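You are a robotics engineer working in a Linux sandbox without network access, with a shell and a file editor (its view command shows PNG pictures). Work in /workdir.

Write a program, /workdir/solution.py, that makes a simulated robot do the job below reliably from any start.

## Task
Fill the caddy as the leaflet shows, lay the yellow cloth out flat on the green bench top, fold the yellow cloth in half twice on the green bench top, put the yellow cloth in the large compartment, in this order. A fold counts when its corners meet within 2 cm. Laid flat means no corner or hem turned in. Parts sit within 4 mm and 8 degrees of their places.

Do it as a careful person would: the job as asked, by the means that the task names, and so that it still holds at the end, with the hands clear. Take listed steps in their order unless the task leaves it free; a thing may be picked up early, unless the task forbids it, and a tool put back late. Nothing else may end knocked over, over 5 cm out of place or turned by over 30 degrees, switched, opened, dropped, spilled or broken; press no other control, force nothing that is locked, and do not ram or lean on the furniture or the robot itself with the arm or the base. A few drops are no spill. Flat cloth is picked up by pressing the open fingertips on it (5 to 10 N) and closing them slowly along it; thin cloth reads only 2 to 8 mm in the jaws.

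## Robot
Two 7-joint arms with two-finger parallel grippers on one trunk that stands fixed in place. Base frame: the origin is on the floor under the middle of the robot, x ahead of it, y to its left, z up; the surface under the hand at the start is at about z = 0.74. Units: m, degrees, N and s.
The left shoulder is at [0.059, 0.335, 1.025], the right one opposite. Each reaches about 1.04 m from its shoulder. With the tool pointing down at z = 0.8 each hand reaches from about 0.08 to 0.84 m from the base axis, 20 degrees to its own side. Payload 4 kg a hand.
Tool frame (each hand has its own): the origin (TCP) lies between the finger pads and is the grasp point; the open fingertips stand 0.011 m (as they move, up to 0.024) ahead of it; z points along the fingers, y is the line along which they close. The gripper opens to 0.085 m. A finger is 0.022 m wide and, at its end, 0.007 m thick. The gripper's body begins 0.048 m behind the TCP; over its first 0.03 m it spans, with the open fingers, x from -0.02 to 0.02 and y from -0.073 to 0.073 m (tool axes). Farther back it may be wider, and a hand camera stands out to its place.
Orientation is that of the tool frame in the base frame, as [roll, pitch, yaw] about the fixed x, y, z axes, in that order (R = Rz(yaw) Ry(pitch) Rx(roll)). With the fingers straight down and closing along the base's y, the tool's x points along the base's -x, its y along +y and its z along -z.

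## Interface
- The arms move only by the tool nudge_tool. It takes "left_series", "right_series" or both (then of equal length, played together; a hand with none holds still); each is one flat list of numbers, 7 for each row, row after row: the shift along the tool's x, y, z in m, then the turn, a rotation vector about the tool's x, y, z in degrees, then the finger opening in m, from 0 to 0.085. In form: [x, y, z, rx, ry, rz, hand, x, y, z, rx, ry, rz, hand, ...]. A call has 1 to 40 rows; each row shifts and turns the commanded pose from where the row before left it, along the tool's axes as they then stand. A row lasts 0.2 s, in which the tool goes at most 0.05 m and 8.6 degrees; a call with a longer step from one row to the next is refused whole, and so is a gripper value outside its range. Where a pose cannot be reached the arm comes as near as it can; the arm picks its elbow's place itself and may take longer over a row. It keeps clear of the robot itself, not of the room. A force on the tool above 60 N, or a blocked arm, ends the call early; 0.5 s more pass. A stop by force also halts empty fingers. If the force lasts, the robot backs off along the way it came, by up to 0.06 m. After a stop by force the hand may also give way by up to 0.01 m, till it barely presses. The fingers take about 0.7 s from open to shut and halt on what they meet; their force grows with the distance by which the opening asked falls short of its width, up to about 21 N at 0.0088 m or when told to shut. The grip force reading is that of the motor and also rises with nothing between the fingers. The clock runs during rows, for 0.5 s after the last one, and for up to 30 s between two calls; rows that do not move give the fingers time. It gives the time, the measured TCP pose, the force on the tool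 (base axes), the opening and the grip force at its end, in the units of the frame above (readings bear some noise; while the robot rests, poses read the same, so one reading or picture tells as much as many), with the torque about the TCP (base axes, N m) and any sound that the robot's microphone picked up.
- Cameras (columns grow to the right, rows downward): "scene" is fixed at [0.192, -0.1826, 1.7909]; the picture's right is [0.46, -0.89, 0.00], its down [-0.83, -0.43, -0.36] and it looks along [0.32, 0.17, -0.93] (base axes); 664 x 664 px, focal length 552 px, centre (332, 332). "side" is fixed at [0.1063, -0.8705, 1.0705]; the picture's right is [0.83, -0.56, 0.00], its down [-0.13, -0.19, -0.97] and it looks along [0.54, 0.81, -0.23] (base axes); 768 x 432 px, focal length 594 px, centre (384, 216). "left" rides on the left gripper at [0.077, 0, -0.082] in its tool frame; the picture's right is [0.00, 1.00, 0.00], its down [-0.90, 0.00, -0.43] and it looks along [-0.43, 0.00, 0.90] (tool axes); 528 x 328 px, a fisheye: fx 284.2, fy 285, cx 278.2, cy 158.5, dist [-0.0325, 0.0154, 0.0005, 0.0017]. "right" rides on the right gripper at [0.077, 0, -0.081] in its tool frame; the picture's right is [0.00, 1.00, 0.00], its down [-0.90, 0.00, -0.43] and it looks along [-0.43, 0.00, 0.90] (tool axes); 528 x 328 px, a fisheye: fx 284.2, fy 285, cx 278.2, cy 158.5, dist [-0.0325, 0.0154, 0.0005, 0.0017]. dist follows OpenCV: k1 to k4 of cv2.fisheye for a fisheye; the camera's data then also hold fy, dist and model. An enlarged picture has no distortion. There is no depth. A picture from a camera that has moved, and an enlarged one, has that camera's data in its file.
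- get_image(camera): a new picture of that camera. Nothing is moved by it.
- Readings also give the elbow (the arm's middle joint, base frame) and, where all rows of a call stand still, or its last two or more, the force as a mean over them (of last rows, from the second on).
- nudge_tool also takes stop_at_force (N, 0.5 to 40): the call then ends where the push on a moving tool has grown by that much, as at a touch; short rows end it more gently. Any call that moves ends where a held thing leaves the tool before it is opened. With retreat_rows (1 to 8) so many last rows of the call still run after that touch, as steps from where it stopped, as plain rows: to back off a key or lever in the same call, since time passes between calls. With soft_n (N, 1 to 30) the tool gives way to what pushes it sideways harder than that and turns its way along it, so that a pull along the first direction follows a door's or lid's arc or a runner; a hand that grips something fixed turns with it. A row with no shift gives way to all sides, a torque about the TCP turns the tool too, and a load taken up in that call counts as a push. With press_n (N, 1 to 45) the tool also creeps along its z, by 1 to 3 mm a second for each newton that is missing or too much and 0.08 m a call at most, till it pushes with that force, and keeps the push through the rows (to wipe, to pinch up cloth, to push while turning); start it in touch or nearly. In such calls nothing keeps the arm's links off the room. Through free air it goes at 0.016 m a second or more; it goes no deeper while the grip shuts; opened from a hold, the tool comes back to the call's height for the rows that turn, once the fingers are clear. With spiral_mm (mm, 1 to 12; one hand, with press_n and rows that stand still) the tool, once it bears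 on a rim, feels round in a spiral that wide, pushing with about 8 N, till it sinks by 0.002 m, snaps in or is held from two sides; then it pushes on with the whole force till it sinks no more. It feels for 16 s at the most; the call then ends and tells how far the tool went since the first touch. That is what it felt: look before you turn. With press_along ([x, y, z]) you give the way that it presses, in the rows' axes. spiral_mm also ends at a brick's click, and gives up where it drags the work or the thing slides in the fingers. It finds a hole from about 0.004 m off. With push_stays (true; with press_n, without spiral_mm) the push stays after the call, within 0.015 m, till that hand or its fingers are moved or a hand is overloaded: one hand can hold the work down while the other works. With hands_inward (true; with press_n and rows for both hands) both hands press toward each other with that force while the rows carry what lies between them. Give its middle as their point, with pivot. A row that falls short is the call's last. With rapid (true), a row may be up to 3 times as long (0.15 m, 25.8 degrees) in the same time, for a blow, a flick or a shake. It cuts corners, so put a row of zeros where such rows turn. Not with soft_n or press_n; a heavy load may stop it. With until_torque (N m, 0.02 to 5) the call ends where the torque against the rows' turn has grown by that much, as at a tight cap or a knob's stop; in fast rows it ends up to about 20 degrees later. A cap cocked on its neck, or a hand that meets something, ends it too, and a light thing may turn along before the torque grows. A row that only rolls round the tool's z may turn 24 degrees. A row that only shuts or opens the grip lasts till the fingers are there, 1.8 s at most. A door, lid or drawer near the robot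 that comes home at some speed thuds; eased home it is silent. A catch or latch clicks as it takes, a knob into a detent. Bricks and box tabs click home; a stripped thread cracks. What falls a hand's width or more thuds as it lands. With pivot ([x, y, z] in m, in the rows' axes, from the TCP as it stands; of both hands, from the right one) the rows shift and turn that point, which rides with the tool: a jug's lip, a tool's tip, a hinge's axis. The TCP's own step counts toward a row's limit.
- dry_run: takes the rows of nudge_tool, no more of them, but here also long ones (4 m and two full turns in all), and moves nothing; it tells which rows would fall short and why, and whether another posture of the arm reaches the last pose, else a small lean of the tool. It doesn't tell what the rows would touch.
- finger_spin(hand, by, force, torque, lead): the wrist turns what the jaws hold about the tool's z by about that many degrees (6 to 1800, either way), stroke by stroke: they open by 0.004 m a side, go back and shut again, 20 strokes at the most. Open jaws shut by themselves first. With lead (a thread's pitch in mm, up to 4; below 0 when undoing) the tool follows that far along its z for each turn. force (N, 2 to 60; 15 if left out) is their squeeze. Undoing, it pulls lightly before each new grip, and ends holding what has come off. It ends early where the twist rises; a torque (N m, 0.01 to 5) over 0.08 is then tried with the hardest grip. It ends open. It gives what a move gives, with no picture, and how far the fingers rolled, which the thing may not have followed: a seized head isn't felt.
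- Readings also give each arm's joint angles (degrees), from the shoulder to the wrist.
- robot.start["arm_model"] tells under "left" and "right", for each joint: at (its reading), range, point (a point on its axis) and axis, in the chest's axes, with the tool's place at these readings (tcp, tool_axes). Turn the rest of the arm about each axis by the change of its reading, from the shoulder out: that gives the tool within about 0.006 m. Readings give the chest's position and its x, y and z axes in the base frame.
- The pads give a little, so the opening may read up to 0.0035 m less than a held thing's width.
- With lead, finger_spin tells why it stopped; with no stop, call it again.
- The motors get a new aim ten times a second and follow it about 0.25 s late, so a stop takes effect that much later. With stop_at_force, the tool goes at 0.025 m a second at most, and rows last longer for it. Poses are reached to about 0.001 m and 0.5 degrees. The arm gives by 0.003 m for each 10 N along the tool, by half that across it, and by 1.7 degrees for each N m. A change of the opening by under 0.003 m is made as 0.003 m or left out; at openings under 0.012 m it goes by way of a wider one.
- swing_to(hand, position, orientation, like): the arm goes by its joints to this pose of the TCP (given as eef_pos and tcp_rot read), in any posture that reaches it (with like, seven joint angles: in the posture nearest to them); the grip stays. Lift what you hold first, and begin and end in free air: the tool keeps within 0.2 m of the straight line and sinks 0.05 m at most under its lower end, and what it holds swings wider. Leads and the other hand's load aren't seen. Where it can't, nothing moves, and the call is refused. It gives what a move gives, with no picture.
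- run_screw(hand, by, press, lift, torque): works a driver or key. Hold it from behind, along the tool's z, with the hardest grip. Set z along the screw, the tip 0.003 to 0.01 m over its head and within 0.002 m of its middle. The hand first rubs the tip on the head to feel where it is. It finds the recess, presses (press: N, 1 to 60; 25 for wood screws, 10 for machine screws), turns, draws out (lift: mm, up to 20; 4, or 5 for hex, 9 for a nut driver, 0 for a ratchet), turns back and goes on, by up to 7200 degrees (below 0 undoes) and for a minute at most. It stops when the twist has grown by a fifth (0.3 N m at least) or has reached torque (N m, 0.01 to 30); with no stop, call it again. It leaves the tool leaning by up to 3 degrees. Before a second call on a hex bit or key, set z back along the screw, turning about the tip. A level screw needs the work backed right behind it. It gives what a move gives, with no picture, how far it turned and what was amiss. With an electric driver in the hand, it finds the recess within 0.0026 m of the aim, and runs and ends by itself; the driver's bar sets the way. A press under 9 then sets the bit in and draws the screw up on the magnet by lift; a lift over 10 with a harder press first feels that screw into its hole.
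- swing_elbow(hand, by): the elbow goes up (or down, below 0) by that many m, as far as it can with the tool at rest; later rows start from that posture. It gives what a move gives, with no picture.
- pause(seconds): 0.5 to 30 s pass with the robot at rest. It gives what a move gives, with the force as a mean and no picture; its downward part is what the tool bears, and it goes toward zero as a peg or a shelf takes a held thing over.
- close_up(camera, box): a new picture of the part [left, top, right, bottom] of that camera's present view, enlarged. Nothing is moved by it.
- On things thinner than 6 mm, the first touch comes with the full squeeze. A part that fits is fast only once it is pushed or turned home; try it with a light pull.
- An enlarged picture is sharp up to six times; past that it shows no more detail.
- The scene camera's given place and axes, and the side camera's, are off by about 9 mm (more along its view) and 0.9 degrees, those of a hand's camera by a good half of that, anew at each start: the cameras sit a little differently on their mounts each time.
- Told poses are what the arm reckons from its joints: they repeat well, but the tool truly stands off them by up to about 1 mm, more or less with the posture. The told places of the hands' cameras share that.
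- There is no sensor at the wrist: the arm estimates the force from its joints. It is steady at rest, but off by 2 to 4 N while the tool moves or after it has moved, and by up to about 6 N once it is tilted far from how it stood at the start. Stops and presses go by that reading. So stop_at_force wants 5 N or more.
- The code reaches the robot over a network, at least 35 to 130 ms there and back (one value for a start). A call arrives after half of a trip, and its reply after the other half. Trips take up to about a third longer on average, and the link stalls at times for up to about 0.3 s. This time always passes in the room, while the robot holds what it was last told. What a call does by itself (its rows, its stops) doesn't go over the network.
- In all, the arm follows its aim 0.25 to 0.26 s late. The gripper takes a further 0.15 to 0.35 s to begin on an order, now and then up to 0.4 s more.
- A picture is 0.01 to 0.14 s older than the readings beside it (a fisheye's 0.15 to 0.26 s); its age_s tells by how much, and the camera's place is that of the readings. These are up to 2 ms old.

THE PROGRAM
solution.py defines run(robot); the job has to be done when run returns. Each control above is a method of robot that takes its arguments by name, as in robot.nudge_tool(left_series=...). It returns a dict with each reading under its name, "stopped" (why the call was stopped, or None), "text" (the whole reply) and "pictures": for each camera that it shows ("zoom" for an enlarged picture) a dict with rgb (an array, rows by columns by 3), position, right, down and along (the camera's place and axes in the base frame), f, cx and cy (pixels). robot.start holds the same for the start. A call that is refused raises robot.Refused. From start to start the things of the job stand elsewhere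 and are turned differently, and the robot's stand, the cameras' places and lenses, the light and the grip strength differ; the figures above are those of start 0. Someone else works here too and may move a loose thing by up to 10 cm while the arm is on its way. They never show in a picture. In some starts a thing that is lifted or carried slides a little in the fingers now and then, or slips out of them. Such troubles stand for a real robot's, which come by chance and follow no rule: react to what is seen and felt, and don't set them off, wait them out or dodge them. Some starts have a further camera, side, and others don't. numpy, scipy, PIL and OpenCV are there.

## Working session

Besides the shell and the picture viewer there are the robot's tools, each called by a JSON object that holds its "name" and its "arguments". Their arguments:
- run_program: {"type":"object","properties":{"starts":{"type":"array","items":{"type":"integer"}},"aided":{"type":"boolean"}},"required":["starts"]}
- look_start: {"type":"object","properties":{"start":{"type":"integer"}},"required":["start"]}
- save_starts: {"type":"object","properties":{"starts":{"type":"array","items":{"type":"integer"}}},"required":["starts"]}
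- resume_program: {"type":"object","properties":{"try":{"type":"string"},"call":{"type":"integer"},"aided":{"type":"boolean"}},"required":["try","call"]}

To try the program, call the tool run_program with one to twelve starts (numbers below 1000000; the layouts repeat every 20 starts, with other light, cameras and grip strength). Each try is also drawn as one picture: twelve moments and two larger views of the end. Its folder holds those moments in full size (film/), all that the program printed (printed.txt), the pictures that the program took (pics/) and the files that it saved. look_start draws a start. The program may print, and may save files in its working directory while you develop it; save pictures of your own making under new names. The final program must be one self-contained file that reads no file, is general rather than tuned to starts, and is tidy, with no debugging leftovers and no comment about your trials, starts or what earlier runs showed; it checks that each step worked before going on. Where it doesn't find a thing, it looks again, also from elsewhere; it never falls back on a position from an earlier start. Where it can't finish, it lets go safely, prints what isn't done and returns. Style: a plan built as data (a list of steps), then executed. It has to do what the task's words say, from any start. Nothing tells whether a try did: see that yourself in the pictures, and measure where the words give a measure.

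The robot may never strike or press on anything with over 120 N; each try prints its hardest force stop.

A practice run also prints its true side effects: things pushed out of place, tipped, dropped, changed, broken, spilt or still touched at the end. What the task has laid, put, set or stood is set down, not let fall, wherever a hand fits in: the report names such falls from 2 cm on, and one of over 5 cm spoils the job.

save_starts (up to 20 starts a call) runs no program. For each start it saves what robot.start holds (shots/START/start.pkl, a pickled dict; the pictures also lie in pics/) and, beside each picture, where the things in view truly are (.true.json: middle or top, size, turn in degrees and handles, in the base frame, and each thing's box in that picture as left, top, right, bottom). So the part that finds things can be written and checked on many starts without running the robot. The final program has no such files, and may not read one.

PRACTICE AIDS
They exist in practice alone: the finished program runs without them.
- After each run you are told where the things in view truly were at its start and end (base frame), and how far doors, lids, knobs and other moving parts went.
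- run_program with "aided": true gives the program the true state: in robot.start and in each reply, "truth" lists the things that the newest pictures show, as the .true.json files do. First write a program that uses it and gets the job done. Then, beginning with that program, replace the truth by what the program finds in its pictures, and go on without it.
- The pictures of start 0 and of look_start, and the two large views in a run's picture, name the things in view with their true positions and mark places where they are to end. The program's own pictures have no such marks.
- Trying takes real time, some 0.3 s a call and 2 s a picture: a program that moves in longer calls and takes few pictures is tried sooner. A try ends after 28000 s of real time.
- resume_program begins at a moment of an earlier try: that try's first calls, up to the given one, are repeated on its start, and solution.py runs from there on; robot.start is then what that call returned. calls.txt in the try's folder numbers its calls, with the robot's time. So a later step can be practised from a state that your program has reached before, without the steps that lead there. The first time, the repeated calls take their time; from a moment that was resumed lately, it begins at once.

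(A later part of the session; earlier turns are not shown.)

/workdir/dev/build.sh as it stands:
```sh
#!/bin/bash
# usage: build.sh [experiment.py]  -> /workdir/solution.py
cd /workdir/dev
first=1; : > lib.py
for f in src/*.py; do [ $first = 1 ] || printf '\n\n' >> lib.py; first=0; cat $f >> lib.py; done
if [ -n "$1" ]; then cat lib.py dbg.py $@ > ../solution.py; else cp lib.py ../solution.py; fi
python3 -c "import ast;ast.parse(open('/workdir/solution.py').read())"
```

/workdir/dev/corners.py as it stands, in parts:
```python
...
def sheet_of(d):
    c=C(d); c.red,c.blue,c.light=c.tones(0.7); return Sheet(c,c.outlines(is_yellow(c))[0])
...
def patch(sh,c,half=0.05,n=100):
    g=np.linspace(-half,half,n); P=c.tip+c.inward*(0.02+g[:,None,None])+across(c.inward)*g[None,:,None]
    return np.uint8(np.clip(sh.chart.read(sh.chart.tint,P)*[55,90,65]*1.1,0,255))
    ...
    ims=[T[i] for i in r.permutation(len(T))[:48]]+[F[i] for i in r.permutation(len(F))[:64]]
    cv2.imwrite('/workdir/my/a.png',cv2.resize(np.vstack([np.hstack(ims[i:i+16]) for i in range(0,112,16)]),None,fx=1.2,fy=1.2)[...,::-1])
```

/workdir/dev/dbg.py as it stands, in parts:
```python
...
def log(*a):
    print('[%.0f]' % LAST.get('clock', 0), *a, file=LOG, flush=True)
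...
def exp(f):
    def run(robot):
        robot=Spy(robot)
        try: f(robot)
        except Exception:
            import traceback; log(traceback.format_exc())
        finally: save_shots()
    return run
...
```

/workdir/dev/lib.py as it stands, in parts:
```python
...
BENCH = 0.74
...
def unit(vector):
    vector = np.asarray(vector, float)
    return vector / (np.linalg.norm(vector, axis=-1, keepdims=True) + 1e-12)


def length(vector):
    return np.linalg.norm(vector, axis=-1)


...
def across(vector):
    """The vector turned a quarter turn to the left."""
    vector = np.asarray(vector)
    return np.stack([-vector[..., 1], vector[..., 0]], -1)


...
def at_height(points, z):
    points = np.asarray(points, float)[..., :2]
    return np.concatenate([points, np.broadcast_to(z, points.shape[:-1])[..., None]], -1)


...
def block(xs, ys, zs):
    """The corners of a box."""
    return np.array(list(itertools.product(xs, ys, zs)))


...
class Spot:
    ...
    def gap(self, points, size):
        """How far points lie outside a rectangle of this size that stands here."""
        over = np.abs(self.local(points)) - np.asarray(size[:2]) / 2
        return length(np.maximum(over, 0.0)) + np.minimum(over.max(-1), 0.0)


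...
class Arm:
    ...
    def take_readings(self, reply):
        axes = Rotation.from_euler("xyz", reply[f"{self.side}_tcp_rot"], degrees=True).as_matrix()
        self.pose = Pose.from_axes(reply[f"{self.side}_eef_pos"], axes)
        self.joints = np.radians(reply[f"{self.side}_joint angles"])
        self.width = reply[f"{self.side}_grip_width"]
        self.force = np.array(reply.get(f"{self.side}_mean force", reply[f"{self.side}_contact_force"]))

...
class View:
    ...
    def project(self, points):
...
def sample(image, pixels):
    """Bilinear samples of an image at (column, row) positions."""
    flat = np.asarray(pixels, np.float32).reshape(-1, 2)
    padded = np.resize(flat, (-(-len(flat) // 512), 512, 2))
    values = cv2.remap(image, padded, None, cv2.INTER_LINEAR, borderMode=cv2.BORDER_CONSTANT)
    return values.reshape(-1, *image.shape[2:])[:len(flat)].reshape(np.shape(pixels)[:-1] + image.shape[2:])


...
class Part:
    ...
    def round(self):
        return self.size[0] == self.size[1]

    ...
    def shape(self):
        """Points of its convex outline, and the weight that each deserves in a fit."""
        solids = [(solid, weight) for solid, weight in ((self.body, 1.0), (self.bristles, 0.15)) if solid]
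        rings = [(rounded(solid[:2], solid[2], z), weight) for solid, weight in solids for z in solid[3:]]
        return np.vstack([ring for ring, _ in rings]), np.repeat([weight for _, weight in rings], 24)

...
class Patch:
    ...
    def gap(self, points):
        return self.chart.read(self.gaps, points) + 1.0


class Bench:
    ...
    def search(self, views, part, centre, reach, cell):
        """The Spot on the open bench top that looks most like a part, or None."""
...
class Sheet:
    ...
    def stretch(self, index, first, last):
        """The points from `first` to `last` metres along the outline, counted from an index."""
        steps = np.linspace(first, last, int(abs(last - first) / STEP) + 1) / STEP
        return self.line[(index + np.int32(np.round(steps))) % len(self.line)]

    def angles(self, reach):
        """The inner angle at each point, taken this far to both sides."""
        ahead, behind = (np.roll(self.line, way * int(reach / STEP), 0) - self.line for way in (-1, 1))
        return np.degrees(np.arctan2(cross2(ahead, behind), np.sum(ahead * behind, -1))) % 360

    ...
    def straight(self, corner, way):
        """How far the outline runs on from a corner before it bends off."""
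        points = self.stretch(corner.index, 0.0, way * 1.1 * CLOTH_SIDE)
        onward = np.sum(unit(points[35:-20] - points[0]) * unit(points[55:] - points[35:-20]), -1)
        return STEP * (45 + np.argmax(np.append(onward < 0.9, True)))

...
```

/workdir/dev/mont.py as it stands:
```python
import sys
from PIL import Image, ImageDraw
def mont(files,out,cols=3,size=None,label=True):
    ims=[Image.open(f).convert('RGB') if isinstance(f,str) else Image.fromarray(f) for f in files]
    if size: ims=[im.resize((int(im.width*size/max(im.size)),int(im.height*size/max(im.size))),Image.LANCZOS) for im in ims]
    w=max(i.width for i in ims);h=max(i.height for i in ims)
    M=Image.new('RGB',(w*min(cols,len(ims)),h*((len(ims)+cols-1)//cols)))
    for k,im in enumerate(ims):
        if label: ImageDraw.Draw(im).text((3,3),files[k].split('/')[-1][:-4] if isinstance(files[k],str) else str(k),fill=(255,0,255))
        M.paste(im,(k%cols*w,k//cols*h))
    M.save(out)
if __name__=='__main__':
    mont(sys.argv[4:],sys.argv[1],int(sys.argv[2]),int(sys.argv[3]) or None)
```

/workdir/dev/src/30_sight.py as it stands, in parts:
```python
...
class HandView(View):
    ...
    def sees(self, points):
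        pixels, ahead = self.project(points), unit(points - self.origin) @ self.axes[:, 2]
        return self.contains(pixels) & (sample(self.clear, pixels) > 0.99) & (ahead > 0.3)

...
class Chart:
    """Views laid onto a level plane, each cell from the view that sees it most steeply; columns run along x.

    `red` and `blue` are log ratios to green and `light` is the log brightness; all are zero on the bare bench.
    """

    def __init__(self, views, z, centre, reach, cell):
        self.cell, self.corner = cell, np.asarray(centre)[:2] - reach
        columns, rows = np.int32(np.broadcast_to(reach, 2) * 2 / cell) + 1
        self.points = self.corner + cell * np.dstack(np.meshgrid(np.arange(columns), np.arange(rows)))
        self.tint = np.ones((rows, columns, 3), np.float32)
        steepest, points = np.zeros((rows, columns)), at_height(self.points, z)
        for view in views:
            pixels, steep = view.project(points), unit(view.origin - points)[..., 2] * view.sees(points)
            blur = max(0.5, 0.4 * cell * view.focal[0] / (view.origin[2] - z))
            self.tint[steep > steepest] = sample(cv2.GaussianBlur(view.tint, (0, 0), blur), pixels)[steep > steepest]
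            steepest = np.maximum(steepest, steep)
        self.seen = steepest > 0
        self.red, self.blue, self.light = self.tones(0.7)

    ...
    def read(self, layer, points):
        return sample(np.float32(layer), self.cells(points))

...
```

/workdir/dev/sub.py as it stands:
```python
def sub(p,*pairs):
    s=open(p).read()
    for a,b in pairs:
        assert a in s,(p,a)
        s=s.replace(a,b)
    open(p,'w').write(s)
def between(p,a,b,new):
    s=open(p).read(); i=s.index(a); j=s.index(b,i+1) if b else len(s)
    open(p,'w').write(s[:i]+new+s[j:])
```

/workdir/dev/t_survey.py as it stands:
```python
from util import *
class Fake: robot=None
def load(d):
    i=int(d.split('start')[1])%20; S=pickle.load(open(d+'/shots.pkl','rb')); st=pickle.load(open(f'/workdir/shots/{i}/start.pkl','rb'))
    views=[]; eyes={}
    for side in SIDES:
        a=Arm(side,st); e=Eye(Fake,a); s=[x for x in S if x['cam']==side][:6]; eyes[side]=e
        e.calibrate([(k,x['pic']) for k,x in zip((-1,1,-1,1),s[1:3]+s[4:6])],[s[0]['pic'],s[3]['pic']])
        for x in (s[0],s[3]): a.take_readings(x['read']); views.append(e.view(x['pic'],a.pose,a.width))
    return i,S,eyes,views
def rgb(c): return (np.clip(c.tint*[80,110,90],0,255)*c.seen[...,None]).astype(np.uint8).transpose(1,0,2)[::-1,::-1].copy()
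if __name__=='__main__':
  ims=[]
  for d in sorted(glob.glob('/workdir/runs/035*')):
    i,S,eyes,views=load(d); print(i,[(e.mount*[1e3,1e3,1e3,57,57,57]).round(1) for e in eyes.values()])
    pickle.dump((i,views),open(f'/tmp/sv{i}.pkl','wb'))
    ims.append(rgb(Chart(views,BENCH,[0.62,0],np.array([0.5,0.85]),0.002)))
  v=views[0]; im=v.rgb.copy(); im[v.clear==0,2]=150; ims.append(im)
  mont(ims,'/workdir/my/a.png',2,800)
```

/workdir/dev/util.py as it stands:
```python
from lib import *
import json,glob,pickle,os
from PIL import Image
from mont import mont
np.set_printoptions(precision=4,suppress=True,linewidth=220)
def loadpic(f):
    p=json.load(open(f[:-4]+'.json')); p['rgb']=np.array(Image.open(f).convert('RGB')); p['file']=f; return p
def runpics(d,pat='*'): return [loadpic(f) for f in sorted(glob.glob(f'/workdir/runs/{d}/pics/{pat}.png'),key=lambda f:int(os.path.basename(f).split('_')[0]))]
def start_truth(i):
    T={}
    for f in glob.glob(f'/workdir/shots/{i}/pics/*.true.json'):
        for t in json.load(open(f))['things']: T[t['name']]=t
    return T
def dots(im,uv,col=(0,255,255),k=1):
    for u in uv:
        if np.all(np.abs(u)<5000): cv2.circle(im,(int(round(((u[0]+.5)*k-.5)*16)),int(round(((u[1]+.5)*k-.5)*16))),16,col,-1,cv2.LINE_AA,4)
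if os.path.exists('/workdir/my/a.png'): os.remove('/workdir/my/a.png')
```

```bash
cd /workdir/dev; python3 - <<'EOF'
from sub import *
sub('src/30_sight.py',
("each cell from the view that sees it most steeply;","each cell from the view that shows it best;"),
("""        steepest, points = np.zeros((rows, columns)), at_height(self.points, z)
        for view in views:
            pixels, steep = view.project(points), unit(view.origin - points)[..., 2] * view.sees(points)
            blur = max(0.5, 0.4 * cell * view.focal[0] / (view.origin[2] - z))
            self.tint[steep > steepest] = sample(cv2.GaussianBlur(view.tint, (0, 0), blur), pixels)[steep > steepest]
            steepest = np.maximum(steepest, steep)
        self.seen = steepest > 0
""","""        best, points = np.zeros((rows, columns)), at_height(self.points, z)
        for view in views:
            merit = unit(view.origin - points)[..., 2] * view.sees(points) * view.focal[0] ** 0.1
            soft = cv2.GaussianBlur(view.tint, (0, 0), max(0.5, 0.4 * cell * view.focal[0] / (view.origin[2] - z)))
            self.tint[merit > best] = sample(soft, view.project(points))[merit > best]
            best = np.maximum(best, merit)
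        self.seen = best > 0
"""))
EOF
./build.sh empty.py
cat > regen.py <<'EOF'
"""regen.py pattern : sharp charts of all labelled sheets -> cache/sh_<run>.pkl"""
from t_survey import *
import sys,re
for d in sorted(sum([glob.glob('/workdir/runs/'+a) for a in sys.argv[1].split(',')],[]))[int(sys.argv[2])::2]:
    out='/workdir/dev/cache/sh_%s.pkl'%d.split('/')[-1]
    if os.path.exists(out): continue
    try: S,M=pickle.load(open(d+'/sheets.pkl','rb')); assert len(S)>1; i,P,eyes,_=load(d)
    except Exception as e: continue
    R=[]; log=open(d+'/log.txt').read()
    for k,s in enumerate(S):
        if not s['truth']: continue
        c=np.array(s['truth']['own_corners']); D=sorted(length(c[i]-c[j]) for i in range(4) for j in range(i))
        views=[]; n=s['n']
        while n>=2 and P[n-1]['pic']['f']>300 and P[n-2]['pic']['f']<300 and P[n-1]['n']==P[n-2]['n']+1 and (not views or P[n]['n']-P[n-1]['n']<4) and (k==0 or n>S[k-1]['n']):
            for x in (P[n-1],P[n-2]):
                e=eyes[x['cam']]; e.arm.take_readings(x['read']); views.append(e.view(x['pic'],e.arm.pose,e.arm.width))
            n-=2
        if not views: continue
        ch=Chart(views,BENCH+0.003,s['line'].mean(0),0.26,0.001)
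        m=[m for m in M if k and m[0]==S[k-1]['n']]; blk=log.split('SEE %d '%(k-1))[1].split('SEE %d '%k)[0] if k else ''
        kind=re.search(r'\] (toss|pair|wipe|fold|fetch)',blk)
        R.append(dict(k=k,corner=ch.corner,cell=ch.cell,tint=np.float16(ch.tint),seen=ch.seen,c=c,folded=D[1]<0.05,move=m[0] if m else None,kind=kind and kind[1],hem=' hem' in blk,bad='MISHAP' in blk,cam=views[0].origin))
    pickle.dump(R,open(out,'wb'))
EOF
(python3 regen.py '04[7-9]*,05*,06[0-6]*,080*' 0 & python3 regen.py '04[7-9]*,05*,06[0-6]*,080*' 1; wait); ls cache/sh_* | wc -l; python3 -c "
import glob,pickle
print(sum(len(pickle.load(open(f,'rb'))) for f in glob.glob('cache/sh_*')))"
```

```text
23
379
```

```bash
cd /workdir/dev; cat > feat.py <<'EOF'
from corners import *
def cues(sh):
    ch=sh.chart; gaps=sh.patch.gap(ch.points) if hasattr(ch,'points') else None
    inner=sh.patch.gaps+1<-0.002
    w=np.float32(inner)
    def soft(a,s): return cv2.GaussianBlur(a*w,(0,0),s)/(cv2.GaussianBlur(w,(0,0),s)+1e-3)
    light=ch.light
    rough=np.abs(soft(light,1.0)-soft(light,3.0)); slope=np.hypot(*np.gradient(soft(light,2.0)))
    sheen=soft(ch.blue,1.0)-np.quantile(ch.blue[inner],0.3); tone=soft(light,1.0)-np.median(light[inner])
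    out=[]
    ang={r:sh.angles(r/1000) for r in (4,8,16,28,45)}
    g=block(np.arange(-0.005,0.04,0.001),np.arange(-0.04,0.04,0.001),[0.])[:,:2]
    for c in sh.corners:
        f={}
        for r in ang:
            a=ang[r][c.index]; f[f'blunt{r}']=max(a-95,0)/20; f[f'acute{r}']=max(88-a,0)/20
        P=c.tip+g@np.array([c.inward,across(c.inward)]); ins=ch.read(inner,P)>0.99; r=length(g)
        for R in (12,22,36):
            m=ins&(r<R/1000)
            if m.sum()<3: m=r<0.004
            for n,L in (('rough',rough),('slope',slope),('sheen',np.abs(sheen)),('tone',np.abs(tone))):
                v=ch.read(L,P[m]); f[f'{n}{R}']=np.log(np.sqrt(np.mean(v**2))+(0.002 if n in('rough','slope') else 0.02))
        S=[]
        for way in (1,-1):
            e=sh.stretch(c.index,way*0.004,way*0.026); t=unit(e[-1]-e[0]); n=way*across(t)
            e2=sh.stretch(c.index,way*0.004,way*0.045)
            bend=lambda e:np.log(np.linalg.svd(e-e.mean(0),compute_uv=False)[1]/np.sqrt(len(e))+1e-4)
            rd=lambda L,d:np.mean(ch.read(L,e+d*n))
            S.append([bend(e),bend(e2),np.log(max(rd(light,-0.018)-rd(light,-0.005),0)+0.02),np.log(max(-rd(light,-0.0025)+rd(light,-0.018),0)+0.02),np.log(abs(rd(tone,0.0025)-rd(tone,0.007))+0.01),np.log(max(rd(ch.blue,0.002)-rd(ch.blue,0.006),0)+0.02),np.log(max(rd(ch.blue,0.0035)-rd(ch.blue,0.008),0)+0.02),min(sh.straight(c,way),0.2)*10])
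        for k,n in enumerate(['bend','bendfar','shadow','shadow2','edgetone','edgesheen','edgesheen2','run']):
            f[n+'_max']=max(S[0][k],S[1][k]); f[n+'_min']=min(S[0][k],S[1][k])
        f['cover']=sh.cover
        out.append(f)
    return out
if __name__=='__main__':
    D=[]
    for fi,fn in enumerate(sorted(glob.glob('cache/sh_*'))):
        for d in pickle.load(open(fn,'rb')):
            if d['folded']: continue
            try: sh=sheet_of(d)
            except Exception: continue
            for co,f in zip(sh.corners,cues(sh)):
                e=length(d['c'][:,:2]-co.tip); D.append((fi,d['k'],f,e.min(),co.trust,sh.cover,d['c'][np.argmin(e),2]-BENCH))
    pickle.dump(D,open('cache/feat.pkl','wb')); print(len(D))
EOF
time python3 feat.py; cat > learn.py <<'EOF'
import pickle,numpy as np,sys
from scipy.optimize import minimize
D=pickle.load(open('cache/feat.pkl','rb')); D=[d for d in D if (d[3]<0.009 or d[3]>0.015) and d[5]<0.95 and not (d[1]==0 and d[0]%3)]
names=list(D[0][2]); X=np.array([[d[2][n] for n in names] for d in D]); y=np.array([d[3]<0.009 for d in D],float); G=np.array([d[0] for d in D]); old=np.array([d[4] for d in D])
print(len(y),y.sum()); mu,sd=X.mean(0),X.std(0)+1e-9; Z=(X-mu)/sd
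def fit(Z,y,l=1.0):
    A=np.c_[Z,np.ones(len(Z))]; w=np.zeros(A.shape[1])
    for _ in range(12):
        p=1/(1+np.exp(-A@w)); w-=np.linalg.solve(A.T@(A*(p*(1-p))[:,None])+l*np.eye(len(w)),A.T@(p-y)+l*w)
    return w
def cv(cols):
    p=np.zeros(len(y))
    for k in range(5):
        t=G%5==k; w=fit(Z[~t][:,cols],y[~t]); p[t]=1/(1+np.exp(-np.c_[Z[t][:,cols],np.ones(t.sum())]@w))
    return p
ll=lambda p:-np.mean(y*np.log(p+1e-9)+(1-y)*np.log(1-p+1e-9))
def pr(p):
    o=np.argsort(-p); c=np.cumsum(y[o]); prec=c/np.arange(1,len(y)+1); return [round(prec[np.searchsorted(c,r*y.sum())],2) for r in (0.3,0.5,0.7,0.8,0.9)]
print('old',pr(old)); p=cv(list(range(len(names)))); print('all',round(ll(p),3),pr(p))
cols=[]
for _ in range(10):
    s=[(ll(cv(cols+[k])),k) for k in range(len(names)) if k not in cols]; l,k=min(s); cols.append(k); print(names[k],round(l,3),pr(cv(cols)))
w=fit(Z[:,cols],y); print({names[k]:round(w[i]/sd[k],2) for i,k in enumerate(cols)},round(w[-1]-sum(w[i]*mu[k]/sd[k] for i,k in enumerate(cols)),2))
EOF
python3 learn.py
```

```text
1633
1099 363.0
old [np.float64(0.56), np.float64(0.53), np.float64(0.56), np.float64(0.53), np.float64(0.51)]
all 0.419 [np.float64(0.84), np.float64(0.81), np.float64(0.73), np.float64(0.66), np.float64(0.59)]
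blunt45 0.54 [np.float64(0.49), np.float64(0.52), np.float64(0.53), np.float64(0.51), np.float64(0.48)]
edgetone_max 0.472 [np.float64(0.82), np.float64(0.77), np.float64(0.63), np.float64(0.59), np.float64(0.5)]
edgesheen_max 0.439 [np.float64(0.89), np.float64(0.84), np.float64(0.66), np.float64(0.61), np.float64(0.53)]
acute8 0.425 [np.float64(0.92), np.float64(0.86), np.float64(0.69), np.float64(0.63), np.float64(0.55)]
blunt4 0.407 [np.float64(0.88), np.float64(0.85), np.float64(0.75), np.float64(0.67), np.float64(0.55)]
slope36 0.401 [np.float64(0.9), np.float64(0.85), np.float64(0.73), np.float64(0.67), np.float64(0.57)]
bend_max 0.392 [np.float64(0.89), np.float64(0.83), np.float64(0.74), np.float64(0.7), np.float64(0.6)]
rough22 0.386 [np.float64(0.9), np.float64(0.84), np.float64(0.77), np.float64(0.69), np.float64(0.61)]
sheen36 0.383 [np.float64(0.9), np.float64(0.83), np.float64(0.75), np.float64(0.7), np.float64(0.6)]
tone36 0.378 [np.float64(0.92), np.float64(0.84), np.float64(0.76), np.float64(0.71), np.float64(0.62)]
{'blunt45': np.float64(-0.95), 'edgetone_max': np.float64(-1.0), 'edgesheen_max': np.float64(-1.26), 'acute8': np.float64(-2.63), 'blunt4': np.float64(-0.78), 'slope36': np.float64(-2.05), 'bend_max': np.float64(0.85), 'rough22': np.float64(0.85), 'sheen36': np.float64(-0.93), 'tone36': np.float64(0.89)} -3.05
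real	0m25.985s
user	0m25.422s
sys	0m0.610s
```

```bash
cd /workdir/dev; cat > gal.py <<'EOF'
exec(open('learn.py').read().split("print('old'")[0])
from corners import *
cols=[names.index(n) for n in sys.argv[1].split(',')]; p=cv(cols); files=sorted(glob.glob('cache/sh_*')); cache={}
def pic(i):
    fi,k,f,e=D[i][:4]
    if fi not in cache: cache[fi]={d['k']:d for d in pickle.load(open(files[fi],'rb'))}
    d=cache[fi][k]; sh=sheet_of(d); co=min(sh.corners,key=lambda c:abs(length(d['c'][:,:2]-c.tip).min()-e))
    g=np.linspace(-0.045,0.045,156); P=co.tip+co.inward*(0.025+g[:,None,None])+across(co.inward)*g[None,:,None]
    im=np.uint8(np.clip(sh.chart.read(sh.chart.tint,P)*[70,110,80]*1.1,0,255)).copy()
    for c in d['c']:
        u=c[:2]-co.tip; cv2.circle(im,(int((u@across(co.inward)+0.045)/0.09*156),int((u@co.inward+0.02)/0.09*156)),3,(0,255,255),1)
    cv2.putText(im,'%.2f'%p[i],(2,12),0,0.45,(255,255,255),1); return im
o=np.argsort(-p); F=[i for i in o if not y[i]][:36]; T=[i for i in o[::-1] if y[i]][:96:4]
ims=[pic(i) for i in F+T]
cv2.imwrite('/workdir/my/a.png',np.vstack([np.hstack(ims[i:i+12]) for i in range(0,60,12)])[...,::-1])
EOF
python3 gal.py blunt45,edgetone_max,edgesheen_max,acute8,blunt4,slope36,bend_max,rough22
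```

```text
1099 363.0
```

View /workdir/my/a.png

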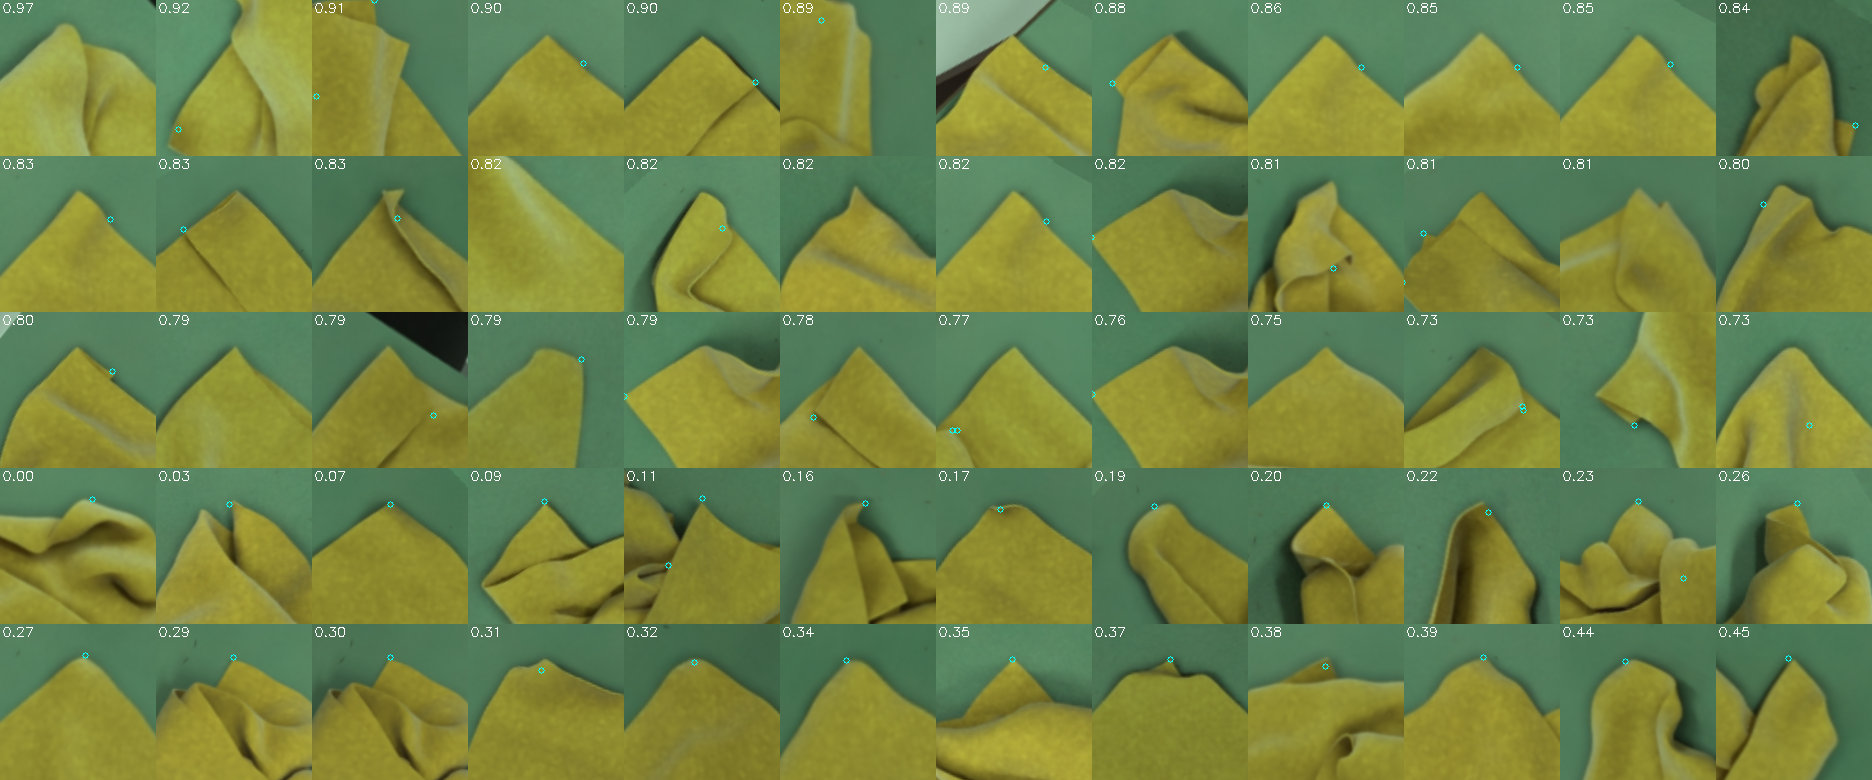

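```bash
cd /workdir/dev
python3 - <<'EOF'
import glob,pickle,cv2
from mont import mont
ims=[]
for i in range(20):
    d=sorted(glob.glob(f'/workdir/runs/03[5678]_start{i}'))[-1]; S=pickle.load(open(d+'/shots.pkl','rb'))
    ims.append([x for x in S if x['cam']=='left'][3]['pic']['rgb'])
import numpy as np
cv2.imwrite('/workdir/my/a.png',cv2.resize(np.vstack([np.hstack(ims[i:i+5]) for i in range(0,20,5)]),None,fx=0.68,fy=0.68,interpolation=cv2.INTER_AREA)[...,::-1])
EOF
```

```text
(no output)
```

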